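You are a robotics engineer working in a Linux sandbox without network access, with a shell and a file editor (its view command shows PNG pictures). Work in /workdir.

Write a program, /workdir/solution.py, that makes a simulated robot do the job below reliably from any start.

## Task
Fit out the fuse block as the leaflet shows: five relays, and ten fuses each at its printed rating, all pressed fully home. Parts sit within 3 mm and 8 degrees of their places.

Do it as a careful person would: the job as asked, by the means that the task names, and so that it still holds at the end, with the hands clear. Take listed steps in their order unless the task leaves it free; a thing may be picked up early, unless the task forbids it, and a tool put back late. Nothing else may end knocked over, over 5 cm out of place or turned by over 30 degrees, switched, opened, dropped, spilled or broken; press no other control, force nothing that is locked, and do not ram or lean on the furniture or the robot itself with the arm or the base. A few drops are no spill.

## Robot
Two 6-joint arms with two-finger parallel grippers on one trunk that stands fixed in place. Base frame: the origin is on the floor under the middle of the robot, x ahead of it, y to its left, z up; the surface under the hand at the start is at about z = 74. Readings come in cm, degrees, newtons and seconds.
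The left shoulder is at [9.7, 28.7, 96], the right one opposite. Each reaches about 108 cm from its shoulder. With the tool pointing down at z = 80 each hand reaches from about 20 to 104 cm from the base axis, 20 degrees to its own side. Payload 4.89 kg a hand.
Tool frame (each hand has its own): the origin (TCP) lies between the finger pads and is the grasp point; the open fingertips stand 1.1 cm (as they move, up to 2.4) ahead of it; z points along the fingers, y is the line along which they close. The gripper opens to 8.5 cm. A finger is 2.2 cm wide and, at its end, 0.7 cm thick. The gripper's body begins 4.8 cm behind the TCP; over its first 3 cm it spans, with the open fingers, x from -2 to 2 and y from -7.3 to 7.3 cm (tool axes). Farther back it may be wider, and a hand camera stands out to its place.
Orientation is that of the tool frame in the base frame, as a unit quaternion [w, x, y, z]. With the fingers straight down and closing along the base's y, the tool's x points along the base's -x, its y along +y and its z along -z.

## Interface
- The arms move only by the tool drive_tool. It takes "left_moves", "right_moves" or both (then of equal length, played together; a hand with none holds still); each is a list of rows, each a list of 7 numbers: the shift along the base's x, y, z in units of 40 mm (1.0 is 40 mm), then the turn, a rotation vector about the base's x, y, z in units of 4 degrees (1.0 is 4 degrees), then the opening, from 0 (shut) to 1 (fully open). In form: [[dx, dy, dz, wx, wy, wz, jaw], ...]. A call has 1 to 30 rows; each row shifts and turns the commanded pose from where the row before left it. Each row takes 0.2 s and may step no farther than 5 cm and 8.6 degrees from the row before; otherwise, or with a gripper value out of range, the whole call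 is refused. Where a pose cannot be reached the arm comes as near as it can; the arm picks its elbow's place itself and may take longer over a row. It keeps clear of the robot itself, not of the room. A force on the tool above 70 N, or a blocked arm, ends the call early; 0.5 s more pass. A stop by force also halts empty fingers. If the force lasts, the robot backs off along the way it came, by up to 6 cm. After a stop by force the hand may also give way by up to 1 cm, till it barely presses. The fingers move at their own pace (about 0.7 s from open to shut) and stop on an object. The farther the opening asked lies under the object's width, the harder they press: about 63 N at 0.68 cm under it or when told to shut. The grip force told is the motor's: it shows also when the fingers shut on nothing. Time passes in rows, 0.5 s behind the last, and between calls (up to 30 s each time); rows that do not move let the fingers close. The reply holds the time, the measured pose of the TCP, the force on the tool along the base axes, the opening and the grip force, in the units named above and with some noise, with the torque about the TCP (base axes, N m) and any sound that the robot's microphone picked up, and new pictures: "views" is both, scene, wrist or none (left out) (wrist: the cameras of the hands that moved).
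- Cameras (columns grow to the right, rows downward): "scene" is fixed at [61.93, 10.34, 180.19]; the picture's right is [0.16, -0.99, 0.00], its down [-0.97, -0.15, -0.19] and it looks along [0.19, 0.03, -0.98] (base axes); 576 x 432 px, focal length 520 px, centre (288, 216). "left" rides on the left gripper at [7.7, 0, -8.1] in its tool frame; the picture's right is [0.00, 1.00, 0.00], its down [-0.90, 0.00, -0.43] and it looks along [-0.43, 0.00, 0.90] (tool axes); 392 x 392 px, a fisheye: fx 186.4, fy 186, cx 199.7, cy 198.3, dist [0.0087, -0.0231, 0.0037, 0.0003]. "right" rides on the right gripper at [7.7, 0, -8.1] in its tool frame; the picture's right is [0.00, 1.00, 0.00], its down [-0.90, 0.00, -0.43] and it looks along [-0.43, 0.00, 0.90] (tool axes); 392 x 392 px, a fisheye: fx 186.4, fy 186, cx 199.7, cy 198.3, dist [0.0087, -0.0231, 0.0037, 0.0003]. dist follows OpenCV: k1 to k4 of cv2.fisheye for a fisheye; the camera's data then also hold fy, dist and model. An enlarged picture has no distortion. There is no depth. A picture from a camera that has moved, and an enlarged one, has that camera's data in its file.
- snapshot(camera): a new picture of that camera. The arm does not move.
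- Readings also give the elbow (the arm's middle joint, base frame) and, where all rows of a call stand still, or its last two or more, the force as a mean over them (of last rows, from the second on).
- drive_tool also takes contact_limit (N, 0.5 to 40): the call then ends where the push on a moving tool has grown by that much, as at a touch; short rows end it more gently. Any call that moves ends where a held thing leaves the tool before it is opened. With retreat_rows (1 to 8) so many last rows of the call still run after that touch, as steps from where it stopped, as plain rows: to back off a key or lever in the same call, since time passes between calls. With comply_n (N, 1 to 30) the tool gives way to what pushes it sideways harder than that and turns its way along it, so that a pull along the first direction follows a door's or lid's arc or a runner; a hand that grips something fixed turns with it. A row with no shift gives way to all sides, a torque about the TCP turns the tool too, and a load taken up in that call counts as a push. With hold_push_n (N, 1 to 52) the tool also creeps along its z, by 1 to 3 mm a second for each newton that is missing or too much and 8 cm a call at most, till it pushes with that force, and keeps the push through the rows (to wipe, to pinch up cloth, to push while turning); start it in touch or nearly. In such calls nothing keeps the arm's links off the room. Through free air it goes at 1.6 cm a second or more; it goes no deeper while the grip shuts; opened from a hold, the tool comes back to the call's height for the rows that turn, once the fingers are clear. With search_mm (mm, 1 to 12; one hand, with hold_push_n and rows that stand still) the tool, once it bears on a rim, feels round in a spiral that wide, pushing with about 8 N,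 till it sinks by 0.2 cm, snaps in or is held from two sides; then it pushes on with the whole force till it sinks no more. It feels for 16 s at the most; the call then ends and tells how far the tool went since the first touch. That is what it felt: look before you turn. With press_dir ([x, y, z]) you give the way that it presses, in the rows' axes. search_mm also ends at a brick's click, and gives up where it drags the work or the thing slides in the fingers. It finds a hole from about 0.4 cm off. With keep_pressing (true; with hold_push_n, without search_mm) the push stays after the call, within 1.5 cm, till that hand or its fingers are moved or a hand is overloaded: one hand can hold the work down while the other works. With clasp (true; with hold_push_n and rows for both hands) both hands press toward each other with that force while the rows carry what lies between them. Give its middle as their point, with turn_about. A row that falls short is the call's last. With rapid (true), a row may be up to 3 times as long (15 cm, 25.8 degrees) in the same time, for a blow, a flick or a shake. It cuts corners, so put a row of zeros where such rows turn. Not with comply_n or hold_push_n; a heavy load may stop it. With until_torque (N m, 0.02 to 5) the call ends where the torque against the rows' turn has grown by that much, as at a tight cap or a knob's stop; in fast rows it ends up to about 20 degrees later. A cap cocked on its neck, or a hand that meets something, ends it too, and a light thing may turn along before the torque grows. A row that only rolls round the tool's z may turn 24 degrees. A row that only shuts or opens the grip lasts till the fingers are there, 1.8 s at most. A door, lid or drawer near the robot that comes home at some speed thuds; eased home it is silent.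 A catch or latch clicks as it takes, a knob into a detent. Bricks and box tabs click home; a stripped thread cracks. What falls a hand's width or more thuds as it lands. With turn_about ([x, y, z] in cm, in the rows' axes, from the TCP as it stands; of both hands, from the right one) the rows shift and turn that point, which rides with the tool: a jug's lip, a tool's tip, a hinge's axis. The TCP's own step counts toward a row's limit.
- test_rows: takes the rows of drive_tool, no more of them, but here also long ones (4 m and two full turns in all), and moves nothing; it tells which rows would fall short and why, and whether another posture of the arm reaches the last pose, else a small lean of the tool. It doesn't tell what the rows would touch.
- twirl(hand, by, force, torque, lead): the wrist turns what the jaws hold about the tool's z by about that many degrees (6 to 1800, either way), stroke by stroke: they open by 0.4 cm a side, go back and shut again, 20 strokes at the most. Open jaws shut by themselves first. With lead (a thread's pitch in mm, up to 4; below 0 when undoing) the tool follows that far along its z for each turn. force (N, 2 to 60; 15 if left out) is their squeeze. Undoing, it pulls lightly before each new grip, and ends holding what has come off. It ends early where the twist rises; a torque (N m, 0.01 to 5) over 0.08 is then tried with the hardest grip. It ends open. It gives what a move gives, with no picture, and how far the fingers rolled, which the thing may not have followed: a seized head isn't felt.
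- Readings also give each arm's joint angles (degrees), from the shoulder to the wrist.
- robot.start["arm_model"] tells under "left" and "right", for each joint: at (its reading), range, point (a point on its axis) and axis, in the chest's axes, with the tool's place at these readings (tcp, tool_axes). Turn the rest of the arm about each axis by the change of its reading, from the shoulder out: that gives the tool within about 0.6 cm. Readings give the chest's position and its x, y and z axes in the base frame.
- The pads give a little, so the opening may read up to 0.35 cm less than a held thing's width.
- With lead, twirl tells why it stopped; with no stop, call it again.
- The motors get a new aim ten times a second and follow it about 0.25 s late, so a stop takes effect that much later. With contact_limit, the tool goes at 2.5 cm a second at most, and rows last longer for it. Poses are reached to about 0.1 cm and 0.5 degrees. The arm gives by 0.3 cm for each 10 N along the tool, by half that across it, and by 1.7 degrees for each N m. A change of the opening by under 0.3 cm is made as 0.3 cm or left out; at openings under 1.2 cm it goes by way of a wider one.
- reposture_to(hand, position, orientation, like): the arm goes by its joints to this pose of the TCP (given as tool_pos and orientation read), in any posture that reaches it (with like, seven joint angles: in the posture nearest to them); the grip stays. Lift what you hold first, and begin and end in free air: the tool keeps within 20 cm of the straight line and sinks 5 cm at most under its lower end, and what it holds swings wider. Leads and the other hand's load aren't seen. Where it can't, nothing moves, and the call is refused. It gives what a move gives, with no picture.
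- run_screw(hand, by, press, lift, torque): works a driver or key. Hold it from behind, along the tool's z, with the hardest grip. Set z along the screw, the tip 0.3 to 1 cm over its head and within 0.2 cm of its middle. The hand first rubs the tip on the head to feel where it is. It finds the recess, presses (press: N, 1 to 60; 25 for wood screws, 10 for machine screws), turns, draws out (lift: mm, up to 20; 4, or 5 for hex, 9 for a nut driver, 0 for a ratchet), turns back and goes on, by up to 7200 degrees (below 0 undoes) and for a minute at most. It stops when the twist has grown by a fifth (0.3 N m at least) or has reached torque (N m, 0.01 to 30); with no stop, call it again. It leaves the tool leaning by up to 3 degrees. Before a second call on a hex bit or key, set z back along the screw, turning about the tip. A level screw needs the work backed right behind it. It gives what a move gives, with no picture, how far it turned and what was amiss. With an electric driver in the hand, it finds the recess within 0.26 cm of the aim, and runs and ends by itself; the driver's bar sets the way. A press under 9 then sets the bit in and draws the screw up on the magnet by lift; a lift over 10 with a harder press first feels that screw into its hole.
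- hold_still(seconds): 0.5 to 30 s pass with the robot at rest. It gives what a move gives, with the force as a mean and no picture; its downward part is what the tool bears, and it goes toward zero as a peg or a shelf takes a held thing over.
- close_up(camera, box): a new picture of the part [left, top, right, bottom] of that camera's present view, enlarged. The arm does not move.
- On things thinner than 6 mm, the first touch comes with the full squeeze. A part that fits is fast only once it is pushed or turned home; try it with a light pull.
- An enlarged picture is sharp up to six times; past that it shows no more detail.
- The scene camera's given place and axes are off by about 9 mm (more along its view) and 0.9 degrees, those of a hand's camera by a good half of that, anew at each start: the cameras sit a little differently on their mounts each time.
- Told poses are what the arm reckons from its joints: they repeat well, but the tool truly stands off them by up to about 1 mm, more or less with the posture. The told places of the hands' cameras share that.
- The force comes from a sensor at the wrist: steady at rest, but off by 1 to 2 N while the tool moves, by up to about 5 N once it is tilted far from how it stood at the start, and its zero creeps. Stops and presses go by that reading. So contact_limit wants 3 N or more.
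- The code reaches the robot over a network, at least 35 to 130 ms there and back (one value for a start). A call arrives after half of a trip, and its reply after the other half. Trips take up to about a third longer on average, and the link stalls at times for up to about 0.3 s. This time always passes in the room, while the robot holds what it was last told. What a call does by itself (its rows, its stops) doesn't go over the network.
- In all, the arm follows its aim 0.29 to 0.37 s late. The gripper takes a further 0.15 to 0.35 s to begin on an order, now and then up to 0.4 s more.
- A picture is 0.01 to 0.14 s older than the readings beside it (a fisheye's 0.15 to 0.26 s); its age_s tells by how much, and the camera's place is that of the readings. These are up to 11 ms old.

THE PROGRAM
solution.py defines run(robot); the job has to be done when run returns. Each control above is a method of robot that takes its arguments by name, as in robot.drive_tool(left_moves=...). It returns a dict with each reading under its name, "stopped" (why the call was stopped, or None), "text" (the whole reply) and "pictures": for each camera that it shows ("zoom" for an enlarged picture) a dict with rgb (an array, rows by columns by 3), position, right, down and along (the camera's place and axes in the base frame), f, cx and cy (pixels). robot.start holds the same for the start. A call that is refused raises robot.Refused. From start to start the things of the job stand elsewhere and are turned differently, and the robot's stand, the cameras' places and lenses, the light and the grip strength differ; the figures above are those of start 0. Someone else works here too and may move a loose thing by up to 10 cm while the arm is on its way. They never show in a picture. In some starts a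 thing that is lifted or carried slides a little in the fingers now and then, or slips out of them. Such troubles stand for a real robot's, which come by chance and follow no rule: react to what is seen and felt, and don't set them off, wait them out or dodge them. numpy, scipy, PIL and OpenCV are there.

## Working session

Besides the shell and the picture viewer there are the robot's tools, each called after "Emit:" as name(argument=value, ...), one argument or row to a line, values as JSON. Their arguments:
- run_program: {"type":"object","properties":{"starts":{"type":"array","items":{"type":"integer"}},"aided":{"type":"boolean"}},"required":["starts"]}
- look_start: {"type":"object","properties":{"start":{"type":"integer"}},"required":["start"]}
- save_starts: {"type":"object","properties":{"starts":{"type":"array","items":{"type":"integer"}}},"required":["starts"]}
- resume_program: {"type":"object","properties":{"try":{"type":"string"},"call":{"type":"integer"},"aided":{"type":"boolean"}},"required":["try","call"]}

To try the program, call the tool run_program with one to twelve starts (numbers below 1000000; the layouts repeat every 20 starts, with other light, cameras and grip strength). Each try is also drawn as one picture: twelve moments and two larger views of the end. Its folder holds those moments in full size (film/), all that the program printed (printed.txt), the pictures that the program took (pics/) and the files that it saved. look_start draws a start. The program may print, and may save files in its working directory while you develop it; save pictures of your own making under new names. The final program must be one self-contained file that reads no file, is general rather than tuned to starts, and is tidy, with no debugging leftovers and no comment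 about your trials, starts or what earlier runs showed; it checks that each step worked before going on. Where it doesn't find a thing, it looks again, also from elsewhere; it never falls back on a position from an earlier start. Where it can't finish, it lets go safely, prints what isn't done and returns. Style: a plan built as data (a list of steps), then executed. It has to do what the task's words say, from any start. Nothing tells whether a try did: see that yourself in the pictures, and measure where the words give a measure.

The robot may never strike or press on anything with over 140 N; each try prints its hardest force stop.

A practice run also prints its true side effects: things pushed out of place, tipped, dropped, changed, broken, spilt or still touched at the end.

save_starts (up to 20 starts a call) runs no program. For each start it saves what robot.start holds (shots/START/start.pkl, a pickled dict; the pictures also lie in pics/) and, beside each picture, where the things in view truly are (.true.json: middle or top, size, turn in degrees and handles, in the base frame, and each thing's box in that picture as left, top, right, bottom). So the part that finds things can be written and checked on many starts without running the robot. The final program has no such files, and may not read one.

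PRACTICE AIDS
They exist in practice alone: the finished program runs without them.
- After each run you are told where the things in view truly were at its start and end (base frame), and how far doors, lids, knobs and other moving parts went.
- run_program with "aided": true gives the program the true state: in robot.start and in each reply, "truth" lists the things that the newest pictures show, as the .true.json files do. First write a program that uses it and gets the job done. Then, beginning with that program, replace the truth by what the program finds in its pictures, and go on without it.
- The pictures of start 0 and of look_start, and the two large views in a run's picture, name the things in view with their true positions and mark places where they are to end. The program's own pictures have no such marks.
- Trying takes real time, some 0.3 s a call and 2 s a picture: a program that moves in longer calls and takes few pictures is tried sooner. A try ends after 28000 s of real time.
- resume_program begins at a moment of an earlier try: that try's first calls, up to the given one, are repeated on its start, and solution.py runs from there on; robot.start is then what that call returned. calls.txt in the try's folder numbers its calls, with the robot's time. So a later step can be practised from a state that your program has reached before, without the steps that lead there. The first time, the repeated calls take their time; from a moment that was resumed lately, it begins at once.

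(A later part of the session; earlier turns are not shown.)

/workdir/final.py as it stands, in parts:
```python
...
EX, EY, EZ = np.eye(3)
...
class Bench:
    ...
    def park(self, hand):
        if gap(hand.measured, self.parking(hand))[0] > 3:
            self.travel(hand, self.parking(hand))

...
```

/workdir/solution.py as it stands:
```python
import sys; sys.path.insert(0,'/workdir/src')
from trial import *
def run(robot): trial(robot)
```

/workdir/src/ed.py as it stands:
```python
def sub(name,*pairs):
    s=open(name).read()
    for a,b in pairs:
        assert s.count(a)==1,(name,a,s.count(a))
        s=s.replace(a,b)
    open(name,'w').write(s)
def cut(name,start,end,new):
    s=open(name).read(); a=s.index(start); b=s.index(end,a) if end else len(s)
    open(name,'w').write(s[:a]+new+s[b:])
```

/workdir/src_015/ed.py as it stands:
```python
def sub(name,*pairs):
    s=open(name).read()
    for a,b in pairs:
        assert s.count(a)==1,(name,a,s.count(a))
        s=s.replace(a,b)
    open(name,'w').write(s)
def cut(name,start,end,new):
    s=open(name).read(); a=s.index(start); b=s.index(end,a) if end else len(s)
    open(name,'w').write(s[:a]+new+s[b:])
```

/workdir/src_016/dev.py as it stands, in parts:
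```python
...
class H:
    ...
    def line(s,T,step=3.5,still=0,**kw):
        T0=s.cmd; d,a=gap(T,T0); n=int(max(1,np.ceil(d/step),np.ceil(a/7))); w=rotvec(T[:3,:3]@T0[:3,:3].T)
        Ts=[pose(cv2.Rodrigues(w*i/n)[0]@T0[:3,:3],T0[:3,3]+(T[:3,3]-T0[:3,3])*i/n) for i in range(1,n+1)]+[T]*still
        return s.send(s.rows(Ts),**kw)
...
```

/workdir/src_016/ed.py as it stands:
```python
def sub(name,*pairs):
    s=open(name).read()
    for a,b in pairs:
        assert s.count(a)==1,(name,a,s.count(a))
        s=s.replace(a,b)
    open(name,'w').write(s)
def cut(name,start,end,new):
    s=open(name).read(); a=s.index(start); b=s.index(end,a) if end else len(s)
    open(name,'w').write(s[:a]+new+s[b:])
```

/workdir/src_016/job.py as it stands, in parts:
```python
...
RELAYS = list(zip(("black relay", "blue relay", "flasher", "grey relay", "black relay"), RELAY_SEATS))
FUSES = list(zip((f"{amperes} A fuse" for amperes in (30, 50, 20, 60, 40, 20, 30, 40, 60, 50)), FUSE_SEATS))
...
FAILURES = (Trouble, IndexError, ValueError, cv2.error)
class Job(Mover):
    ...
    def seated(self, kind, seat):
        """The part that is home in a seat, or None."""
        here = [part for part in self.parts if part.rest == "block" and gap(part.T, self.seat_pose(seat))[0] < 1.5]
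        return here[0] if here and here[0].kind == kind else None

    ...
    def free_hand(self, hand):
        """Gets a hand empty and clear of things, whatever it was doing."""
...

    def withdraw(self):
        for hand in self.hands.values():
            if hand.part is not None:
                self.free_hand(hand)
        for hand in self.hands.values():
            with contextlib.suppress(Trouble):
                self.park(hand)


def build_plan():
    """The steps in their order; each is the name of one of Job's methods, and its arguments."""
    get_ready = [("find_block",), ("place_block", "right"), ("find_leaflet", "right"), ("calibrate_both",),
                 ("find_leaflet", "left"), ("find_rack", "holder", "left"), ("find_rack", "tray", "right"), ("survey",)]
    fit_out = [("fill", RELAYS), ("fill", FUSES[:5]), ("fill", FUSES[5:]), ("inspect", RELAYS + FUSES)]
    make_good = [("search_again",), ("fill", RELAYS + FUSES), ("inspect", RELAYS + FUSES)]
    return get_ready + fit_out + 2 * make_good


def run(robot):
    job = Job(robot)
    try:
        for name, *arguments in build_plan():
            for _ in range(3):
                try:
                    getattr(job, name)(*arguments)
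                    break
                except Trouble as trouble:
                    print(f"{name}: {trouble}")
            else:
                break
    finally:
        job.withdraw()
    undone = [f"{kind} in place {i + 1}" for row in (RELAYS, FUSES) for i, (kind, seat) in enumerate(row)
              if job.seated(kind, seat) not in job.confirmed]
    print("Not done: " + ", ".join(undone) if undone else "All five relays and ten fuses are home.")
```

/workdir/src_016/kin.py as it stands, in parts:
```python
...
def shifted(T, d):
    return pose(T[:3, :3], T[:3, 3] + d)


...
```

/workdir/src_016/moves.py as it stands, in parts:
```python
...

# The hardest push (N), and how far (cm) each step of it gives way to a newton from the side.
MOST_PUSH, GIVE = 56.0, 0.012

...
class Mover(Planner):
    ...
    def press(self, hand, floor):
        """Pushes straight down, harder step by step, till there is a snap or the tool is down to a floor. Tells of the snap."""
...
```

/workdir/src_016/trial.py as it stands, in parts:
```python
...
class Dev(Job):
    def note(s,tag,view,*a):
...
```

```bash
cd /workdir; python - <<'E'
import sys; sys.path.insert(0,'src')
from ed import *
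cut('src/job.py','    def withdraw(self):','def build_plan','''    def let_go(self):
        for hand in self.hands.values():
            if hand.part is not None:
                with contextlib.suppress(*FAILURES):
                    self.free_hand(hand)

    def withdraw(self):
        for hand in self.hands.values():
            with contextlib.suppress(*FAILURES):
                self.park(hand)

    def execute(self, name, *arguments):
        """Does one step of the plan, in up to three attempts; tells whether it worked."""
        for _ in range(3):
            try:
                getattr(self, name)(*arguments)
                return True
            except FAILURES as trouble:
                print(f"{name}: {trouble}")
                self.let_go()
        return False

    def undone(self):
        return [f"{kind} in place {i + 1}" for row in (RELAYS, FUSES) for i, (kind, seat) in enumerate(row)
                if self.seated(kind, seat) not in self.confirmed]


''')
cut('src/job.py','def run(robot):',None,'''def run(robot):
    job = Job(robot)
    for step in build_plan():
        if not job.execute(*step):
            break
    job.withdraw()
    print("Not done: " + ", ".join(job.undone()) if job.undone() else "All five relays and ten fuses are home.")
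''')
E
python build.py && cp final.py solution.py && python -c "import solution; print('ok')"; python -m pyflakes solution.py 2>&1 | head; grep -n "open(\|pickle\|note(\|import " solution.py; df -h /workdir | tail -1; du -sh runs
```

```text
unused ['run'] twice ['boxes', 'LABELS']
2077 lines; 0 over 130; note 0
ok
python3.13: No module named pyflakes
8:import collections
9:import contextlib
10:import copy
11:import itertools
13:import cv2
14:import numpy as np
15:from scipy.optimize import least_squares
16:from scipy.spatial import ConvexHull
17:from scipy.spatial.transform import Rotation
/dev/vda        252G  2.5G   79G   3% /
990M	runs
```

Emit:
run_program(
  starts=[306,307,310,314,315,317,303,305,311,318],
)

```text
start 306: the program ran to its end; ended at 1437 s after 949 calls; force stops 0; side effects: none; picture: runs/017_start306/film.png
truly, at the start (base frame, cm): green fuse middle [85.2, 21.9, 74.4], turned 140.0 degrees; red fuse middle [69.0, 15.5, 76.2], turned -90.0 degrees; yellow fuse middle [71.6, 2.0, 74.6], turned 90.0 degrees; blue fuse middle [69.0, 10.3, 76.2], turned -90.0 degrees; orange fuse middle [91.8, 21.4, 74.4], turned -49.0 degrees; yellow fuse middle [69.0, 18.1, 76.2], turned -90.0 degrees; green fuse middle [69.0, 12.9, 76.2], turned -90.0 degrees; orange fuse middle [82.0, -1.7, 74.4], turned -144.0 degrees; blue fuse middle [84.9, 7.9, 74.4], turned 174.0 degrees; red fuse middle [74.0, 18.1, 76.2], turned -90.0 degrees; black relay middle [74.0, -44.2, 76.5], turned -90.0 degrees; blue relay middle [58.8, -48.4, 75.4], turned 13.0 degrees; round flasher relay middle [74.2, -33.8, 75.5], turned 108.0 degrees; grey relay middle [58.2, -29.7, 75.4], turned 131.0 degrees; black relay middle [54.7, -37.2, 75.4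], turned 133.0 degrees; purple fuse middle [69.0, 20.7, 76.2], turned -90.0 degrees
truly, at the end (base frame, cm): green fuse middle [69.3, -18.9, 78.8], turned 90.0 degrees; red fuse middle [69.3, -5.9, 78.9], turned -90.0 degrees; yellow fuse middle [69.3, -16.3, 78.9], turned -90.0 degrees; blue fuse middle [69.3, -11.1, 78.9], turned -90.0 degrees; orange fuse middle [69.3, -13.7, 78.8], turned 90.0 degrees; yellow fuse middle [69.3, -8.5, 78.9], turned -90.0 degrees; green fuse middle [69.3, -3.3, 78.9], turned -90.0 degrees; orange fuse middle [69.3, -21.5, 78.9], turned -90.0 degrees; blue fuse middle [69.3, -24.1, 78.8], turned -90.0 degrees; red fuse middle [69.3, -26.7, 78.9], turned 90.0 degrees; black relay middle [74.9, -4.6, 79.2], turned -90.0 degrees; blue relay middle [74.9, -9.8, 79.2], turned -90.0 degrees; round flasher relay middle [74.9, -15.0, 79.5], turned -91.0 degrees; grey relay middle [74.9, -20.2, 79.2], turned -90.0 degrees; black relay middle [74.9, -25.4, 79.2], turned -90.0 degrees
All five relays and ten fuses are home.

start 307: the program ran to its end; ended at 1517 s after 938 calls; force stops 0; side effects: none; picture: runs/017_start307/film.png
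truly, at the start (base frame, cm): green fuse middle [95.6, 28.4, 74.4], turned 18.0 degrees; red fuse middle [79.0, 30.5, 76.2], turned -90.0 degrees; yellow fuse middle [92.8, 12.1, 74.4], turned 175.0 degrees; blue fuse middle [79.0, 25.3, 76.2], turned -90.0 degrees; orange fuse middle [94.1, 37.5, 74.4], turned -36.0 degrees; yellow fuse middle [79.0, 33.1, 76.2], turned -90.0 degrees; green fuse middle [79.0, 27.9, 76.2], turned -90.0 degrees; orange fuse middle [84.4, 18.5, 74.5], turned 44.0 degrees; blue fuse middle [92.3, 20.7, 74.4], turned -100.0 degrees; red fuse middle [88.8, 29.3, 74.4], turned 89.0 degrees; black relay middle [94.4, -31.6, 75.4], turned 85.0 degrees; blue relay middle [68.4, -31.9, 75.4], turned -95.0 degrees; round flasher relay middle [94.3, -23.5, 75.5], turned -2.0 degrees; grey relay middle [83.0, -20.0, 75.7], turned 89.0 degrees; black relay middle [79.0, -29.2, 76.5], turned -90.0 degrees; purple fuse middle [79.0, 35.7, 76.2], turned -90.0 degrees
truly, at the end (base frame, cm): green fuse middle [79.3, -3.9, 78.8], turned 90.0 degrees; red fuse middle [79.3, 9.1, 78.9], turned -90.0 degrees; yellow fuse middle [79.3, -1.3, 79.0], turned -90.0 degrees; blue fuse middle [79.3, 3.9, 78.8], turned -90.0 degrees; orange fuse middle [79.3, 1.3, 78.9], turned -90.0 degrees; yellow fuse middle [79.3, 6.5, 78.8], turned -90.0 degrees; green fuse middle [79.3, 11.7, 78.9], turned -90.0 degrees; orange fuse middle [79.3, -6.5, 78.9], turned 90.0 degrees; blue fuse middle [79.3, -9.1, 78.9], turned -90.0 degrees; red fuse middle [79.3, -11.7, 78.9], turned 90.0 degrees; black relay middle [84.9, -10.4, 79.2], turned -90.0 degrees; blue relay middle [84.9, 5.2, 79.2], turned -90.0 degrees; round flasher relay middle [84.9, 0.0, 79.5],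 turned -91.0 degrees; grey relay middle [84.9, -5.2, 79.2], turned -90.0 degrees; black relay middle [84.9, 10.4, 79.2], turned -90.0 degrees
Trying anew: the flasher is no longer where it was
All five relays and ten fuses are home.

start 310: the program ran to its end; ended at 1497 s after 916 calls; force stops 0; side effects: none; picture: runs/017_start310/film.png
truly, at the start (base frame, cm): green fuse middle [69.0, 25.5, 76.2], turned -90.0 degrees; red fuse middle [51.8, 19.6, 74.4], turned 13.0 degrees; yellow fuse middle [69.0, 17.7, 76.2], turned -90.0 degrees; blue fuse middle [64.0, 20.3, 76.2], turned -90.0 degrees; orange fuse middle [83.2, 36.6, 74.4], turned -28.0 degrees; yellow fuse middle [64.0, 28.1, 76.2], turned -90.0 degrees; green fuse middle [42.9, 12.9, 74.4], turned -115.0 degrees; orange fuse middle [69.0, 20.3, 76.2], turned -90.0 degrees; blue fuse middle [69.0, 22.9, 76.2], turned -90.0 degrees; red fuse middle [82.5, 30.4, 74.4], turned 13.0 degrees; black relay middle [79.2, -36.4, 75.4], turned 62.0 degrees; blue relay middle [52.1, -26.7, 75.4], turned -131.0 degrees; round flasher relay middle [79.1, -27.6, 75.5], turned 173.0 degrees; grey relay middle [67.0, -22.6, 75.6], turned -90.0 degrees; black relay middle [58.6, -31.0, 75.4], turned 92.0 degrees; purple fuse middle [64.0, 30.7, 76.2], turned -90.0 degrees
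truly, at the end (base frame, cm): green fuse middle [64.3, 6.7, 78.8], turned -90.0 degrees; red fuse middle [64.3, 4.1, 78.8], turned 90.0 degrees; yellow fuse middle [64.3, -6.3, 78.9], turned -90.0 degrees; blue fuse middle [64.3, -14.1, 78.9], turned -90.0 degrees; orange fuse middle [64.3, -3.7, 79.0], turned -90.0 degrees; yellow fuse middle [64.3, 1.5, 78.8], turned -90.0 degrees; green fuse middle [64.3, -8.9, 78.9], turned -90.0 degrees; orange fuse middle [64.3, -11.5, 78.8], turned 90.0 degrees; blue fuse middle [64.3, -1.1, 78.9], turned -90.0 degrees; red fuse middle [64.3, -16.7, 78.8], turned 90.0 degrees; black relay middle [69.9, 5.4, 79.2], turned -90.0 degrees; blue relay middle [69.9, 0.2, 79.2], turned -90.0 degrees; round flasher relay middle [69.9, -5.0, 79.5], turned -90.0 degrees; grey relay middle [69.9, -10.2, 79.2], turned -90.0 degrees; black relay middle [69.9, -15.4, 79.2], turned -90.0 degrees
Trying anew: the right hand was stopped on its way (stopped in row 19 (right hand): the held thing left the tool; the commanded pose is now the measured one)
Trying anew: the right hand was stopped on its way (stopped in row 9 (right hand): the held thing left the tool; the commanded pose is now the measured one)
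Trying anew: the 40 A fuse sits badly in the fingers
All five relays and ten fuses are home.

start 314: the program ran to its end; ended at 1313 s after 866 calls; force stops 0; side effects: none; picture: runs/017_start314/film.png
truly, at the start (base frame, cm): green fuse middle [74.0, 25.5, 76.2], turned -90.0 degrees; red fuse middle [69.0, 25.5, 76.2], turned -90.0 degrees; yellow fuse middle [74.0, 17.7, 76.2], turned -90.0 degrees; blue fuse middle [69.0, 20.3, 76.2], turned -90.0 degrees; orange fuse middle [91.7, 20.8, 74.4], turned -143.0 degrees; yellow fuse middle [61.8, 34.7, 74.4], turned 66.0 degrees; green fuse middle [59.8, 13.6, 74.4], turned 141.0 degrees; orange fuse middle [74.0, 20.3, 76.2], turned -90.0 degrees; blue fuse middle [83.9, 20.0, 74.4], turned 17.0 degrees; red fuse middle [79.4, 38.6, 74.4], turned -160.0 degrees; black relay middle [74.0, -34.2, 76.5], turned -90.0 degrees; blue relay middle [57.6, -39.4, 75.4], turned -94.0 degrees; round flasher relay middle [83.1, -27.6, 75.5], turned 107.0 degrees; grey relay middle [61.9, -23.3, 75.4], turned 36.0 degrees; black relay middle [69.0, -34.2, 76.5], turned -90.0 degrees; purple fuse middle [69.0, 30.7, 76.2], turned -90.0 degrees
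truly, at the end (base frame, cm): green fuse middle [69.3, 6.7, 78.8], turned -90.0 degrees; red fuse middle [69.3, 4.1, 78.8], turned -90.0 degrees; yellow fuse middle [69.3, 1.5, 78.9], turned -90.0 degrees; blue fuse middle [69.3, -1.1, 78.8], turned -90.0 degrees; orange fuse middle [69.3, -11.5, 78.8], turned 90.0 degrees; yellow fuse middle [69.3, -6.3, 78.9], turned 90.0 degrees; green fuse middle [69.3, -8.9, 78.9], turned 90.0 degrees; orange fuse middle [69.3, -3.7, 78.9], turned -90.0 degrees; blue fuse middle [69.3, -14.1, 78.9], turned 90.0 degrees; red fuse middle [69.3, -16.7, 78.8], turned 90.0 degrees; black relay middle [74.9, 5.4, 79.2], turned -90.0 degrees; blue relay middle [74.9, 0.2, 79.2], turned -90.0 degrees; round flasher relay middle [74.9, -5.0, 79.5], turned -91.0 degrees; grey relay middle [74.9, -10.2, 79.2], turned -90.0 degrees; black relay middle [74.9, -15.4, 79.2], turned -90.0 degrees
All five relays and ten fuses are home.

start 315: the program ran to its end; ended at 1443 s after 927 calls; force stops 0; side effects: none; picture: runs/017_start315/film.png
truly, at the start (base frame, cm): green fuse middle [84.0, 30.5, 76.2], turned -90.0 degrees; red fuse middle [62.7, 17.0, 74.4], turned -82.0 degrees; yellow fuse middle [84.0, 22.7, 76.2], turned -90.0 degrees; blue fuse middle [79.0, 25.3, 76.2], turned -90.0 degrees; orange fuse middle [84.1, 44.9, 74.4], turned 139.0 degrees; yellow fuse middle [71.1, 41.0, 74.4], turned 20.0 degrees; green fuse middle [69.3, 27.7, 74.4], turned 66.0 degrees; orange fuse middle [91.8, 20.3, 74.4], turned -147.0 degrees; blue fuse middle [84.0, 27.9, 76.2], turned -90.0 degrees; red fuse middle [87.9, 36.1, 74.4], turned -117.0 degrees; black relay middle [93.2, -24.8, 75.4], turned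 107.0 degrees; blue relay middle [69.3, -26.2, 75.4], turned -14.0 degrees; round flasher relay middle [89.6, -17.9, 75.5], turned 33.0 degrees; grey relay middle [76.6, -18.7, 75.4], turned -116.0 degrees; black relay middle [79.0, -29.2, 76.5], turned -90.0 degrees; purple fuse middle [79.0, 35.7, 76.2], turned -90.0 degrees
truly, at the end (base frame, cm): green fuse middle [79.3, 11.7, 78.9], turned -90.0 degrees; red fuse middle [79.3, 9.1, 78.9], turned -90.0 degrees; yellow fuse middle [79.3, 6.5, 78.8], turned -90.0 degrees; blue fuse middle [79.3, -9.1, 78.8], turned -90.0 degrees; orange fuse middle [79.3, -6.5, 78.8], turned 90.0 degrees; yellow fuse middle [79.3, -1.3, 78.9], turned 90.0 degrees; green fuse middle [79.3, -3.9, 78.8], turned 90.0 degrees; orange fuse middle [79.3, 1.3, 78.9], turned -90.0 degrees; blue fuse middle [79.3, 3.9, 78.8], turned -90.0 degrees; red fuse middle [79.3, -11.7, 78.8], turned -90.0 degrees; black relay middle [84.9, -10.4, 79.2], turned -90.0 degrees; blue relay middle [84.9, 5.2, 79.2], turned -90.0 degrees; round flasher relay middle [84.9, 0.0, 79.5], turned -90.0 degrees; grey relay middle [84.9, -5.2, 79.2], turned -90.0 degrees; black relay middle [84.9, 10.4, 79.2], turned -90.0 degrees
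All five relays and ten fuses are home.

start 317: the program ran to its end; ended at 1511 s after 903 calls; force stops 0; side effects: none; picture: runs/017_start317/film.png
truly, at the start (base frame, cm): green fuse middle [80.8, 27.0, 74.4], turned -5.0 degrees; red fuse middle [53.4, 21.9, 74.4], turned 166.0 degrees; yellow fuse middle [86.5, 14.3, 74.4], turned 86.0 degrees; blue fuse middle [64.0, 20.3, 76.2], turned -90.0 degrees; orange fuse middle [86.4, 20.9, 74.4], turned 9.0 degrees; yellow fuse middle [64.0, 28.1, 76.2], turned -90.0 degrees; green fuse middle [64.0, 22.9, 76.2], turned -90.0 degrees; orange fuse middle [76.0, 12.4, 74.4], turned 73.0 degrees; blue fuse middle [80.3, 21.0, 74.4], turned -109.0 degrees; red fuse middle [69.0, 28.1, 76.2], turned -90.0 degrees; black relay middle [73.8, -45.6, 75.4], turned 66.0 degrees; blue relay middle [62.7, -50.8, 75.4], turned 161.0 degrees; round flasher relay middle [69.0, -29.2, 76.8], turned -90.0 degrees; grey relay middle [56.9, -30.7, 75.4], turned -76.0 degrees; black relay middle [51.4, -28.2, 75.4], turned 1.0 degrees; purple fuse middle [64.0, 30.7, 76.2], turned -90.0 degrees
truly, at the end (base frame, cm): green fuse middle [64.3, -8.9, 78.8], turned -90.0 degrees; red fuse middle [64.3, -16.7, 78.8], turned 90.0 degrees; yellow fuse middle [64.3, -6.3, 78.8], turned 90.0 degrees; blue fuse middle [64.3, -1.1, 78.9], turned -90.0 degrees; orange fuse middle [64.3, -3.7, 78.9], turned 90.0 degrees; yellow fuse middle [64.3, 1.5, 78.9], turned -90.0 degrees; green fuse middle [64.3, 6.7, 78.9], turned -90.0 degrees; orange fuse middle [64.3, -11.5, 78.8], turned 90.0 degrees; blue fuse middle [64.3, -14.1, 78.8], turned -90.0 degrees; red fuse middle [64.3, 4.1, 78.9], turned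 -90.0 degrees; black relay middle [69.9, -15.4, 79.2], turned -90.0 degrees; blue relay middle [69.9, 0.2, 79.2], turned -90.0 degrees; round flasher relay middle [69.9, -5.0, 79.5], turned -91.0 degrees; grey relay middle [69.9, -10.2, 79.2], turned -90.0 degrees; black relay middle [69.9, 5.4, 79.2], turned -90.0 degrees
All five relays and ten fuses are home.

start 303: the program ran to its end; ended at 1879 s after 1122 calls; force stops 0; side effects: none; picture: runs/017_start303/film.png
truly, at the start (base frame, cm): green fuse middle [84.0, 15.5, 76.2], turned -90.0 degrees; red fuse middle [65.3, 15.2, 74.4], turned 69.0 degrees; yellow fuse middle [89.5, 6.2, 74.4], turned 97.0 degrees; blue fuse middle [67.4, 4.1, 74.4], turned 95.0 degrees; orange fuse middle [84.0, 20.7, 76.2], turned -90.0 degrees; yellow fuse middle [79.0, 18.1, 76.2], turned -90.0 degrees; green fuse middle [79.0, 12.9, 76.2], turned -90.0 degrees; orange fuse middle [83.9, 4.1, 74.6], turned -99.0 degrees; blue fuse middle [99.5, 1.4, 74.4], turned -115.0 degrees; red fuse middle [84.0, 18.1, 76.2], turned -90.0 degrees; black relay middle [84.0, -44.2, 76.5], turned -90.0 degrees; blue relay middle [61.1, -37.3, 75.4], turned -91.0 degrees; round flasher relay middle [82.2, -32.9, 75.5], turned -19.0 degrees; grey relay middle [66.5, -30.5, 75.4], turned -14.0 degrees; black relay middle [70.2, -41.9, 75.4], turned -130.0 degrees; purple fuse middle [79.0, 20.7, 76.2], turned -90.0 degrees
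truly, at the end (base frame, cm): green fuse middle [79.3, -18.9, 78.9], turned -90.0 degrees; red fuse middle [79.3, -26.7, 78.9], turned 90.0 degrees; yellow fuse middle [79.3, -16.3, 78.8], turned 90.0 degrees; blue fuse middle [79.3, -11.1, 78.9], turned 90.0 degrees; orange fuse middle [79.3, -13.7, 78.9], turned -90.0 degrees; yellow fuse middle [79.3, -8.5, 78.8], turned -90.0 degrees; green fuse middle [79.3, -3.3, 78.9], turned -90.0 degrees; orange fuse middle [79.3, -21.5, 78.9], turned -90.0 degrees; blue fuse middle [79.3, -24.1, 78.9], turned -90.0 degrees; red fuse middle [79.3, -5.9, 78.9], turned -90.0 degrees; black relay middle [84.9, -4.6, 79.2], turned -90.0 degrees; blue relay middle [84.9, -9.8, 79.2], turned -90.0 degrees; round flasher relay middle [84.9, -14.9, 79.5], turned -91.0 degrees; grey relay middle [84.9, -20.2, 79.2], turned -90.0 degrees; black relay middle [84.9, -25.4, 79.2], turned -90.0 degrees
Trying anew: the grey relay slipped out of the fingers
Trying anew: the right hand was stopped on its way (stopped in row 22 (right hand): the held thing left the tool; the commanded pose is now the measured one)
All five relays and ten fuses are home.

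start 305: the program ran to its end; ended at 1678 s after 1052 calls; force stops 0; side effects: none; picture: runs/017_start305/film.png
truly, at the start (base frame, cm): green fuse middle [86.4, 34.3, 74.4], turned 61.0 degrees; red fuse middle [64.0, 35.5, 76.2], turned -90.0 degrees; yellow fuse middle [70.3, 23.3, 74.5], turned -89.0 degrees; blue fuse middle [60.2, 24.0, 74.5], turned -103.0 degrees; orange fuse middle [79.9, 35.7, 74.4], turned 90.0 degrees; yellow fuse middle [64.0, 38.1, 76.2], turned -90.0 degrees; green fuse middle [64.0, 32.9, 76.2], turned -90.0 degrees; orange fuse middle [78.0, 18.0, 74.4], turned 129.0 degrees; blue fuse middle [79.1, 29.5, 74.4], turned 15.0 degrees; red fuse middle [74.8, 38.3, 74.4], turned -71.0 degrees; black relay middle [84.8, -24.4, 75.4], turned 122.0 degrees; blue relay middle [45.2, -29.9, 75.4], turned -160.0 degrees; round flasher relay middle [70.3, -13.6, 75.5], turned -53.0 degrees; grey relay middle [47.6, -8.7, 75.4], turned 173.0 degrees; black relay middle [55.2, -22.7, 75.4], turned -131.0 degrees; purple fuse middle [64.0, 40.7, 76.2], turned -90.0 degrees
truly, at the end (base frame, cm): green fuse middle [64.3, 1.1, 78.8], turned 90.0 degrees; red fuse middle [64.3, 14.1, 78.9], turned -90.0 degrees; yellow fuse middle [64.3, 3.7, 78.9], turned -90.0 degrees; blue fuse middle [64.3, -4.1, 78.8], turned -90.0 degrees; orange fuse middle [64.3, 6.3, 78.8], turned 90.0 degrees; yellow fuse middle [64.3, 11.5, 78.8], turned -90.0 degrees; green fuse middle [64.3, 16.7, 78.8], turned -90.0 degrees; orange fuse middle [64.3, -1.5, 78.9], turned 90.0 degrees; blue fuse middle [64.3, 8.9, 78.8], turned 90.0 degrees; red fuse middle [64.3, -6.7, 78.8], turned -90.0 degrees; black relay middle [69.9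, -5.4, 79.2], turned -90.0 degrees; blue relay middle [69.9, 10.2, 79.2], turned -90.0 degrees; round flasher relay middle [69.9, 5.0, 79.5], turned -91.0 degrees; grey relay middle [69.9, -0.2, 79.2], turned -90.0 degrees; black relay middle [69.9, 15.4, 79.2], turned -90.0 degrees
All five relays and ten fuses are home.

start 311: the program ran to its end; ended at 1416 s after 884 calls; force stops 1, the hardest at 70 N; side effects: none; picture: runs/017_start311/film.png
truly, at the start (base frame, cm): green fuse middle [74.0, 15.5, 76.2], turned -90.0 degrees; red fuse middle [62.5, 11.8, 74.4], turned 78.0 degrees; yellow fuse middle [92.6, 4.7, 74.4], turned 130.0 degrees; blue fuse middle [69.0, 10.3, 76.2], turned -90.0 degrees; orange fuse middle [75.3, 24.8, 74.6], turned 78.0 degrees; yellow fuse middle [69.2, 25.7, 74.5], turned 116.0 degrees; green fuse middle [69.0, 12.9, 76.2], turned -90.0 degrees; orange fuse middle [74.0, 10.3, 76.2], turned -90.0 degrees; blue fuse middle [74.0, 12.9, 76.2], turned -90.0 degrees; red fuse middle [83.4, 21.2, 74.4], turned 115.0 degrees; black relay middle [81.5, -53.2, 75.4], turned -40.0 degrees; blue relay middle [62.3, -44.0, 75.4], turned 51.0 degrees; round flasher relay middle [79.7, -37.4, 75.5], turned 11.0 degrees; grey relay middle [69.0, -39.2, 76.5], turned -90.0 degrees; black relay middle [69.0, -44.2, 76.5], turned -90.0 degrees; purple fuse middle [69.0, 20.7, 76.2], turned -90.0 degrees
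truly, at the end (base frame, cm): green fuse middle [69.3, -3.3, 78.8], turned -90.0 degrees; red fuse middle [69.3, -5.9, 78.8], turned -90.0 degrees; yellow fuse middle [69.3, -8.5, 78.8], turned 90.0 degrees; blue fuse middle [69.3, -24.1, 78.8], turned -90.0 degrees; orange fuse middle [69.3, -21.5, 78.9], turned 90.0 degrees; yellow fuse middle [69.3, -16.3, 78.8], turned 90.0 degrees; green fuse middle [69.3, -18.9, 78.8], turned -90.0 degrees; orange fuse middle [69.3, -13.7, 78.9], turned -90.0 degrees; blue fuse middle [69.3, -11.1, 78.9], turned -90.0 degrees; red fuse middle [69.3, -26.7, 78.9], turned 90.0 degrees; black relay middle [74.9, -25.4, 79.2], turned -90.0 degrees; blue relay middle [74.9, -9.8, 79.2], turned -90.0 degrees; round flasher relay middle [74.9, -15.0, 79.5], turned -91.0 degrees; grey relay middle [74.9, -20.2, 79.2], turned -90.0 degrees; black relay middle [74.9, -4.6, 79.2], turned -90.0 degrees
All five relays and ten fuses are home.

start 318: the program ran to its end; ended at 1494 s after 996 calls; force stops 0; side effects: none; picture: runs/017_start318/film.png
truly, at the start (base frame, cm): green fuse middle [73.0, 28.8, 74.4], turned -177.0 degrees; red fuse middle [64.0, 30.5, 76.2], turned -90.0 degrees; yellow fuse middle [76.4, 15.2, 74.4], turned 114.0 degrees; blue fuse middle [64.0, 25.3, 76.2], turned -90.0 degrees; orange fuse middle [78.9, 34.5, 74.4], turned -154.0 degrees; yellow fuse middle [58.8, 37.1, 74.4], turned 66.0 degrees; green fuse middle [48.2, 15.3, 74.4], turned 90.0 degrees; orange fuse middle [68.0, 19.0, 74.6], turned -90.0 degrees; blue fuse middle [76.1, 23.3, 74.4], turned -9.0 degrees; red fuse middle [69.0, 33.1, 76.2], turned -90.0 degrees; black relay middle [81.6, -29.8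, 75.4], turned -157.0 degrees; blue relay middle [64.0, -34.2, 76.5], turned -90.0 degrees; round flasher relay middle [78.0, -15.4, 75.5], turned 169.0 degrees; grey relay middle [52.1, -23.7, 75.4], turned -174.0 degrees; black relay middle [57.5, -35.4, 75.4], turned -1.0 degrees; purple fuse middle [64.0, 35.7, 76.2], turned -90.0 degrees
truly, at the end (base frame, cm): green fuse middle [64.3, -3.9, 78.9], turned 90.0 degrees; red fuse middle [64.3, 9.1, 78.9], turned -90.0 degrees; yellow fuse middle [64.3, -1.3, 78.8], turned 90.0 degrees; blue fuse middle [64.3, 3.9, 78.9], turned -90.0 degrees; orange fuse middle [64.3, 1.3, 78.9], turned -90.0 degrees; yellow fuse middle [64.3, 6.5, 78.9], turned 90.0 degrees; green fuse middle [64.3, 11.7, 78.9], turned 90.0 degrees; orange fuse middle [64.3, -6.5, 78.9], turned 90.0 degrees; blue fuse middle [64.3, -9.1, 78.8], turned 90.0 degrees; red fuse middle [64.3, -11.7, 78.8], turned -90.0 degrees; black relay middle [69.9, -10.4, 79.2], turned -90.0 degrees; blue relay middle [69.9, 5.2, 79.2], turned -90.0 degrees; round flasher relay middle [69.9, 0.0, 79.5], turned -91.0 degrees; grey relay middle [69.9, -5.2, 79.2], turned -90.0 degrees; black relay middle [69.9, 10.4, 79.2], turned -90.0 degrees
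Trying anew: the fingers didn't close on the flasher
Trying anew: the 20 A fuse sits badly in the fingers
All five relays and ten fuses are home.
```

```bash
cd /workdir; cp solution.py solution_v1.py; grep -n "def press" -A 16 src/moves.py; grep -n -i "press\|seated\|proud" runs/016_start201/log.txt | cut -c1-220 | head -70
```

```text
166:    def press(self, hand, floor):
167-        """Pushes straight down, harder step by step, till there is a snap or the tool is down to a floor. Tells of the snap."""
168-        idle = hand.force
169-        while "snap" not in hand.heard and hand.force[2] < MOST_PUSH and hand.measured[2, 3] > floor:
170-            step = GIVE * (hand.force - idle) * (1, 1, 0) - 0.4 * EZ
171-            if hand.aim[2, 3] < hand.measured[2, 3] - 4 or not hand.line(shifted(hand.aim, step), step=0.22, slack=5):
172-                break
173-        snapped = "snap" in hand.heard
174-        self.note("press", None, hand.measured[2, 3] - floor - 0.4, hand.force, hand.heard)  # build: drop
175-        hand.line(shifted(hand.aim, hand.measured[:3, 3] - hand.aim[:3, 3]), step=0.8, slack=5)
176-        return snapped
177-
178-    def set_in(self, transfer):
179-        """Brings the part to rest at its target; in the block, presses it in. Returns how far it still stands out."""
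180-        hand, highest = transfer.hand, 0.0
181-        depth = 0.0 if transfer.rest == "bench" else -hand.part.shape.corners[:, 2].min()
182-        self.attempted = transfer.target @ transfer.grip
31: 151   press h=0.00 F[-2.1, -2.5, 24.9] snap
47: 202   press h=0.04 F[-1.5, 0.0, 30.5] snap
64: 262   press h=0.02 F[-2.9, -1.2, 29.2] snap
80: 311   press h=0.11 F[-2.7, -0.6, 20.9] snap
104: 396   press h=-0.01 F[-1.8, -0.9, 29.2] snap
113: 426   press h=0.13 F[-1.3, -1.2, 14.4] snap
122: 454   press h=0.09 F[-3.7, -1.1, 9.9] snap
131: 481   press h=-0.04 F[-2.1, -4.4, 14.0] snap
149: 540   press h=0.05 F[-1.4, -3.9, 14.0] snap
168: 602   press h=-0.16 F[-2.2, -0.4, 19.0] snap
177: 626   press h=0.04 F[-3.2, 0.7, 9.9] snap
187: 656   press h=-0.06 F[0.3, -0.4, 14.0] snap
210: 726   press h=-0.00 F[-1.4, -0.4, 13.1] snap
226: 773   press h=0.01 F[-2.8, 0.5, 18.9] snap
242: 823   press h=-0.02 F[-2.6, 1.3, 13.0] snap
```

```bash
cd /workdir; sed -n 105,135p runs/016_start201/log.txt | cut -c1-200; sed -n 243,300p runs/016_start201/log.txt | cut -c1-160; sed -n 418,430p runs/016_start201/calls.txt | cut -c1-330; grep -h " press " runs/016_start20[024]/log.txt | cut -c1-100 | awk '{printf "%s %s | ", $3, $6} END {print ""}'
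```

```text
 399   cost 12.6
 404  relook 30 A fuse 3.09 d=[0.11, -0.02, 0.03] 0.5
 404 TRANSFER 30 A fuse holder>block right w2.92 o4.22 lean 15>15 at [-2.2, 11.7, 0.0]
 411  grip 2.92 2.93 F[-0.8, -1.1, 1.0]
 412  gripped 0.75 d=[0.04, -0.02, 0.0] r=0.1 shown 0.90
 418  load 0.85 d=[0.01, -0.0, -0.0] r=-0.0
 419  seat 0.96 d=[0.02, -0.0, -0.03]
 423  lower block (0, 0) h=0.49 F[0.4, -0.5, -1.0] 
 426   press h=0.13 F[-1.3, -1.2, 14.4] snap
 429   cost 14.0
 435  relook 50 A fuse 3.47 d=[0.14, 0.04, 0.03] 0.4
 435 TRANSFER 50 A fuse holder>block right w0.89 o2.19 lean 20>20 at [-2.2, 9.1, 0.0]
 441  grip 0.89 0.88 F[-2.4, -0.5, 1.0]
 442  gripped 0.70 d=[-0.03, -0.01, -0.03] r=-0.3 shown 0.98
 447  load 0.95 d=[-0.0, -0.0, 0.0] r=0.0
 448  seat 0.99 d=[0.01, -0.01, -0.03]
 452  lower block (0, 0) h=0.40 F[-2.0, 0.0, -0.3] 
 454   press h=0.09 F[-3.7, -1.1, 9.9] snap
 457   cost 14.4
 461  relook 60 A fuse 3.13 d=[0.13, 0.01, 0.02] 0.4
 461 TRANSFER 60 A fuse holder>block right w2.92 o4.22 lean 25>25 at [-2.2, 3.9, 0.0]
 467  grip 2.92 2.93 F[-0.2, -1.4, 1.2]
 468  gripped 0.73 d=[-0.0, -0.03, -0.02] r=-0.1 shown 1.00
 474  load 0.88 d=[0.0, 0.0, 0.0] r=0.1
 475  seat 1.00 d=[0.0, 0.01, -0.01]
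 478  lower block (0, 0) h=0.45 F[0.4, -1.2, 0.9] 
 481   press h=-0.04 F[-2.1, -4.4, 14.0] snap
 484   cost 27.0
 489  relook 20 A fuse 3.70 d=[0.07, 0.06, -0.06] 3.1
 489 TRANSFER 20 A fuse bench>holder right w2.92 o4.22 lean 55>35 at [-2.6, 27.9, -2.7]
 495  grip 2.92 2.93 F[-2.9, -2.9, 1.5]
 829  seat 0.99 d=[-0.02, 0.01, 0.0]
 830 inspect black relay 2.95 d=[0.0, 0.0, -0.01]
 833  seat 0.99 d=[-0.0, 0.02, 0.03]
 834 inspect blue relay 3.72 d=[-0.03, 0.0, 0.04]
 837  seat 0.99 d=[0.02, 0.02, 0.02]
 838 inspect flasher 2.93 d=[-0.05, 0.02, 0.02]
 842  seat 0.99 d=[0.0, -0.01, -0.01]
 843 inspect grey relay 2.90 d=[-0.03, -0.0, 0.02]
 846  seat 0.98 d=[-0.0, -0.03, 0.0]
 847 inspect black relay 2.89 d=[-0.03, 0.0, 0.01]
 851  seat 0.99 d=[-0.02, -0.02, 0.02]
 852 inspect 30 A fuse 2.99 d=[0.05, 0.0, 0.05]
 855  seat 0.99 d=[-0.04, -0.03, 0.02]
 856 inspect 50 A fuse 3.00 d=[0.05, -0.0, 0.04]
 859  seat 0.99 d=[-0.02, -0.0, 0.01]
 860 inspect 20 A fuse 3.28 d=[0.05, 0.0, -0.02]
 863  seat 0.99 d=[-0.01, 0.0, 0.01]
 864 inspect 60 A fuse 2.94 d=[0.0, 0.0, 0.01]
 867  seat 0.99 d=[-0.01, -0.0, 0.02]
 868 inspect 40 A fuse 2.83 d=[-0.08, -0.01, 0.07]
 871  seat 0.99 d=[0.02, -0.01, 0.02]
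 872 inspect 20 A fuse 3.26 d=[-0.01, -0.01, 0.01]
 875  seat 0.99 d=[0.03, 0.01, 0.02]
 876 inspect 30 A fuse 2.95 d=[0.05, -0.01, -0.0]
 880  seat 0.99 d=[0.01, -0.02, 0.01]
 881 inspect 40 A fuse 2.99 d=[-0.01, 0.01, 0.02]
 884  seat 0.98 d=[0.0, 0.01, -0.03]
 885 inspect 60 A fuse 2.99 d=[-0.01, 0.0, 0.01]
 888  seat 0.98 d=[-0.0, -0.01, -0.01]
 889 inspect 50 A fuse 3.17 d=[-0.01, 0.01, 0.01]
418 660.1 s close_up
419 660.8 s close_up
420 662.0 s drive_tool
421 663.1 s drive_tool
422 664.2 s drive_tool
423 667.7 s drive_tool
424 668.8 s drive_tool
425 669.9 s drive_tool
426 671.0 s drive_tool
427 672.0 s drive_tool
428 673.3 s drive_tool
429 674.8 s drive_tool
430 683.2 s drive_tool
h=0.01 22.8] | h=-0.07 51.8] | h=0.05 28.6] | h=0.05 21.8] | h=0.03 38.2] | h=-0.05 18.7] | h=-0.02 18.1] | h=-0.05 19.0] | h=0.01 13.2] | h=-0.05 18.3] | h=-0.01 17.4] | h=-0.03 18.8] | h=-0.10 16.7] | h=0.00 11.4] | h=-0.03 13.1] | h=-0.03 29.9] | h=-0.03 32.7] | h=0.04 21.5] | h=-0.10 32.6] | h=-0.03 30.4] | h=-0.01 19.6] | h=0.01 13.9] | h=-0.00 16.2] | h=-0.03 13.6] | h=-0.19 18.5] | h=0.01 19.4] | h=0.06 13.8] | h=-0.04 12.5] | h=0.03 17.4] | h=-0.05 16.7] | h=0.02 22.6] | h=-0.66 36.6] | h=0.04 28.6] | h=0.17 18.7] | h=-0.02 38.4] | h=-0.06 13.4] | h=-0.01 13.1] | h=-0.01 15.1] | h=-0.02 21.9] | h=-0.06 22.0] | h=-0.05 20.3] | h=-0.10 13.7] | h=-0.03 19.8] | h=-0.03 15.6] | h=-0.01 12.3] | 
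```

```bash
cd /workdir; python - <<'E'
import sys; sys.path.insert(0,'src')
from ed import *
cut('src/moves.py','    def press(self, hand, floor):','        self.note("press"','''    def press(self, hand, floor):
        """Pushes straight down, harder step by step, to a firm stop behind a snap or else to a floor. Tells of the snap."""
        idle, snapped, going = hand.force, "snap" in hand.heard, True
        while going and hand.force[2] < (FIRM_PUSH if snapped else MOST_PUSH) and hand.measured[2, 3] > floor:
            step = GIVE * (hand.force - idle) * (1, 1, 0) - 0.4 * EZ
            going = hand.aim[2, 3] > hand.measured[2, 3] - 4 and hand.line(shifted(hand.aim, step), step=0.22, slack=5)
            snapped = snapped or "snap" in hand.heard
            self.note("press", None, hand.measured[2, 3] - floor - 0.4, hand.force, hand.heard)  # build: drop
''')
sub('src/moves.py',('''# build: drop
        self.note("press", None, hand.measured[2, 3] - floor - 0.4, hand.force, hand.heard)  # build: drop
''','''# build: drop
'''),('''# The hardest push (N), and how far (cm) each step of it gives way to a newton from the side.
MOST_PUSH, GIVE = 56.0, 0.012''','''# The least and the hardest push (N) on a part, and how far (cm) each step of it gives way to a newton from the side.
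FIRM_PUSH, MOST_PUSH, GIVE = 23.0, 56.0, 0.012'''))
E
python build.py; grep -n "def press" -A 12 src/moves.py; cp dev_solution.py solution.py
```

```text
unused ['run'] twice ['boxes', 'LABELS']
2076 lines; 0 over 130; note 0
166:    def press(self, hand, floor):
167-        """Pushes straight down, harder step by step, to a firm stop behind a snap or else to a floor. Tells of the snap."""
168-        idle, snapped, going = hand.force, "snap" in hand.heard, True
169-        while going and hand.force[2] < (FIRM_PUSH if snapped else MOST_PUSH) and hand.measured[2, 3] > floor:
170-            step = GIVE * (hand.force - idle) * (1, 1, 0) - 0.4 * EZ
171-            going = hand.aim[2, 3] > hand.measured[2, 3] - 4 and hand.line(shifted(hand.aim, step), step=0.22, slack=5)
172-            snapped = snapped or "snap" in hand.heard
173-            self.note("press", None, hand.measured[2, 3] - floor - 0.4, hand.force, hand.heard)  # build: drop
174-        hand.line(shifted(hand.aim, hand.measured[:3, 3] - hand.aim[:3, 3]), step=0.8, slack=5)
175-        return snapped
176-
177-    def set_in(self, transfer):
178-        """Brings the part to rest at its target; in the block, presses it in. Returns how far it still stands out."""
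```

Emit:
run_program(
  starts=[201,311],
)

```text
start 201: the program ran to its end; ended at 1361 s after 893 calls; force stops 0; side effects: none; picture: runs/018_start201/film.png
truly, at the start (base frame, cm): green fuse middle [74.0, 30.5, 76.2], turned -90.0 degrees; red fuse middle [69.0, 30.5, 76.2], turned -90.0 degrees; yellow fuse middle [87.8, 22.7, 74.4], turned 3.0 degrees; blue fuse middle [53.5, 24.4, 74.4], turned 42.0 degrees; orange fuse middle [78.9, 43.9, 74.4], turned 20.0 degrees; yellow fuse middle [57.1, 30.2, 74.4], turned 77.0 degrees; green fuse middle [69.0, 27.9, 76.2], turned -90.0 degrees; orange fuse middle [88.1, 28.0, 74.4], turned -66.0 degrees; blue fuse middle [74.0, 27.9, 76.2], turned -90.0 degrees; red fuse middle [74.0, 33.1, 76.2], turned -90.0 degrees; black relay middle [74.0, -29.2, 76.5], turned -90.0 degrees; blue relay middle [74.3, -44.4, 75.4], turned -22.0 degrees; round flasher relay middle [69.6, -18.1, 75.5], turned 116.0 degrees; grey relay middle [59.6, -25.1, 75.4], turned -123.0 degrees; black relay middle [50.0, -23.3, 75.4], turned 107.0 degrees; purple fuse middle [69.0, 35.7, 76.2], turned -90.0 degrees
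truly, at the end (base frame, cm): green fuse middle [69.3, -3.9, 78.9], turned -90.0 degrees; red fuse middle [69.3, 9.1, 78.9], turned -90.0 degrees; yellow fuse middle [69.3, -1.3, 78.8], turned 90.0 degrees; blue fuse middle [69.3, -9.1, 78.8], turned 90.0 degrees; orange fuse middle [69.3, 1.3, 78.9], turned 90.0 degrees; yellow fuse middle [69.3, 6.5, 78.8], turned -90.0 degrees; green fuse middle [69.3, 11.7, 78.8], turned -90.0 degrees; orange fuse middle [69.3, -6.5, 78.9], turned -90.0 degrees; blue fuse middle [69.3, 3.9, 78.8], turned -90.0 degrees; red fuse middle [69.3, -11.7, 78.9], turned -90.0 degrees; black relay middle [74.9, 10.4, 79.2], turned -90.0 degrees; blue relay middle [74.9, 5.2, 79.2], turned -90.0 degrees; round flasher relay middle [74.9, 0.0, 79.5], turned -91.0 degrees; grey relay middle [74.9, -5.2, 79.2], turned -90.0 degrees; black relay middle [74.9, -10.4, 79.2], turned -90.0 degrees
Trying anew: the grey relay is no longer where it was
All five relays and ten fuses are home.
893 calls 1220 s real 15 seated 1 troubles

start 311: the program ran to its end; ended at 1444 s after 910 calls; force stops 0; side effects: none; picture: runs/018_start311/film.png
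truly, at the start (base frame, cm): green fuse middle [74.0, 15.5, 76.2], turned -90.0 degrees; red fuse middle [62.5, 11.8, 74.4], turned 78.0 degrees; yellow fuse middle [92.6, 4.7, 74.4], turned 130.0 degrees; blue fuse middle [69.0, 10.3, 76.2], turned -90.0 degrees; orange fuse middle [75.3, 24.8, 74.6], turned 78.0 degrees; yellow fuse middle [69.2, 25.7, 74.5], turned 116.0 degrees; green fuse middle [69.0, 12.9, 76.2], turned -90.0 degrees; orange fuse middle [74.0, 10.3, 76.2], turned -90.0 degrees; blue fuse middle [74.0, 12.9, 76.2], turned -90.0 degrees; red fuse middle [83.4, 21.2, 74.4], turned 115.0 degrees; black relay middle [81.5, -53.2, 75.4], turned -40.0 degrees; blue relay middle [62.3, -44.0, 75.4], turned 51.0 degrees; round flasher relay middle [79.7, -37.4, 75.5], turned 11.0 degrees; grey relay middle [69.0, -39.2, 76.5], turned -90.0 degrees; black relay middle [69.0, -44.2, 76.5], turned -90.0 degrees; purple fuse middle [69.0, 20.7, 76.2], turned -90.0 degrees
truly, at the end (base frame, cm): green fuse middle [69.3, -3.3, 78.8], turned -90.0 degrees; red fuse middle [69.3, -5.9, 78.8], turned -90.0 degrees; yellow fuse middle [69.3, -8.5, 78.8], turned 90.0 degrees; blue fuse middle [69.3, -24.1, 78.9], turned -90.0 degrees; orange fuse middle [69.3, -21.5, 78.8], turned 90.0 degrees; yellow fuse middle [69.3, -16.3, 78.9], turned 90.0 degrees; green fuse middle [69.3, -18.9, 78.9], turned -90.0 degrees; orange fuse middle [69.3, -13.7, 78.9], turned -90.0 degrees; blue fuse middle [69.3, -11.1, 78.8], turned -90.0 degrees; red fuse middle [69.3, -26.7, 78.9], turned 90.0 degrees; black relay middle [74.9, -25.4, 79.2], turned -90.0 degrees; blue relay middle [74.9, -9.8, 79.2], turned -90.0 degrees; round flasher relay middle [74.9, -15.0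, 79.5], turned -91.0 degrees; grey relay middle [74.9, -20.2, 79.2], turned -90.0 degrees; black relay middle [74.9, -4.6, 79.2], turned -90.0 degrees
All five relays and ten fuses are home.
910 calls 1252 s real 15 seated 0 troubles
```

```bash
cd /workdir; cp final.py solution.py; for r in 201 311; do grep -h " press \|lower block" runs/018_start$r/log.txt | awk '/lower/{printf "\n"} /press/{printf "%s %s %s| ", $3, $6, $7} END {print ""}'; done
```

```text
h=0.64 8.2] | h=0.60 13.7] | h=0.52 18.6] | h=0.32 21.6] | h=0.03 24.1] snap| 
h=0.84 7.4] | h=0.62 11.4] | h=0.55 16.5] | h=0.48 22.5] | h=0.23 24.5] | h=0.02 28.7] snap| 
h=0.85 8.3] | h=0.83 15.1] | h=0.56 16.6] | h=0.49 22.5] | h=0.37 26.7] | h=0.04 27.4] snap| 
h=0.85 8.8] | h=0.59 11.7] | h=0.51 18.3] | h=0.32 21.2] | h=0.04 23.2] snap| 
h=0.79 7.2] | h=0.77 15.0] | h=0.58 18.1] | h=0.53 25.1] | h=0.46 30.6] | h=0.40 36.8] | h=0.10 38.4] | h=-0.15 39.7] | h=-0.70 37.3] snap| 
h=0.49 8.4] | h=0.45 14.4] | h=0.09 14.6] snap| h=0.02 19.8] | h=0.02 27.0] | 
h=0.39 7.8] | h=0.13 9.7] snap| h=0.02 15.2] | h=0.02 22.4] | h=0.01 29.8] | 
h=0.42 8.8] | h=0.38 16.3] | h=-0.03 15.2] snap| h=-0.04 22.7] | h=-0.06 30.1] | 
h=0.48 8.8] | h=0.39 15.1] | h=0.00 14.8] snap| h=0.00 21.3] | h=-0.01 28.9] | 
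h=0.50 8.1] | h=0.47 15.8] | h=0.37 21.5] | h=-0.05 20.3] snap| h=-0.05 27.8] | 
h=0.37 8.1] | h=0.03 9.7] snap| h=-0.01 15.8] | h=-0.01 23.6] | 
h=0.40 8.0] | h=0.35 14.3] | h=-0.04 14.1] snap| h=-0.04 20.2] | h=-0.04 27.5] | 
h=0.44 8.6] | h=0.39 14.8] | h=-0.01 13.7] snap| h=-0.02 21.9] | h=-0.03 29.6] | 
h=0.57 7.6] | h=0.54 14.2] | h=0.44 20.2] | h=-0.02 19.5] snap| h=-0.02 25.5] | 
h=0.41 7.6] | h=0.37 14.5] | h=0.01 13.9] snap| h=0.01 21.1] | h=0.01 28.3] | 

h=0.84 8.3] | h=0.71 13.0] | h=0.59 18.9] | h=0.57 24.6] | h=0.42 30.0] | h=0.42 37.9] | h=0.32 35.2] | h=-0.01 44.2] snap| 
h=0.85 9.5] | h=0.65 12.9] | h=0.63 21.0] | h=0.46 24.6] | h=0.45 32.8] | h=0.11 32.8] snap| 
h=0.77 8.4] | h=0.75 16.5] | h=0.53 19.8] | h=0.49 25.9] | h=0.35 31.5] | h=0.35 37.2] | h=0.34 45.0] | h=-0.09 44.5] snap| 
h=0.76 8.8] | h=0.58 13.3] | h=0.55 19.5] | h=0.45 27.7] | h=0.39 32.7] | h=0.33 38.6] | h=-0.14 37.3] snap| 
h=0.76 8.5] | h=0.65 14.1] | h=0.60 20.3] | h=0.48 26.4] | h=0.48 34.2] | h=0.03 32.9] snap| 
h=0.34 7.0] | h=0.22 12.4] | h=0.02 16.4] snap| h=0.02 24.8] | 
h=0.50 9.2] | h=0.46 16.1] | h=0.34 21.8] | h=-0.04 21.6] snap| h=-0.04 30.4] | 
h=0.23 6.6] | h=0.08 11.5] snap| h=-0.02 16.6] | h=-0.02 25.6] | 
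h=0.44 9.1] | h=0.39 16.6] | h=-0.05 14.3] snap| h=-0.05 23.0] | 
h=0.41 7.6] | h=0.39 14.4] | h=-0.00 13.2] snap| h=-0.01 21.7] | h=-0.02 27.3] | 
h=0.60 8.4] | h=0.52 12.8] | h=0.47 19.2] | h=0.38 24.4] | h=-0.02 23.6] snap| 
h=0.36 7.5] | h=0.32 13.8] | h=-0.03 13.7] snap| h=-0.03 20.2] | h=-0.04 26.8] | 
h=0.40 7.6] | h=0.37 13.6] | h=0.04 13.4] snap| h=-0.05 18.2] | h=-0.05 24.9] | 
h=0.40 8.2] | h=0.36 14.5] | h=-0.02 13.6] snap| h=-0.02 21.6] | h=-0.03 27.3] | 
h=0.43 8.1] | h=0.40 14.5] | h=-0.03 13.4] snap| h=-0.03 19.5] | h=-0.03 26.3] | 
```

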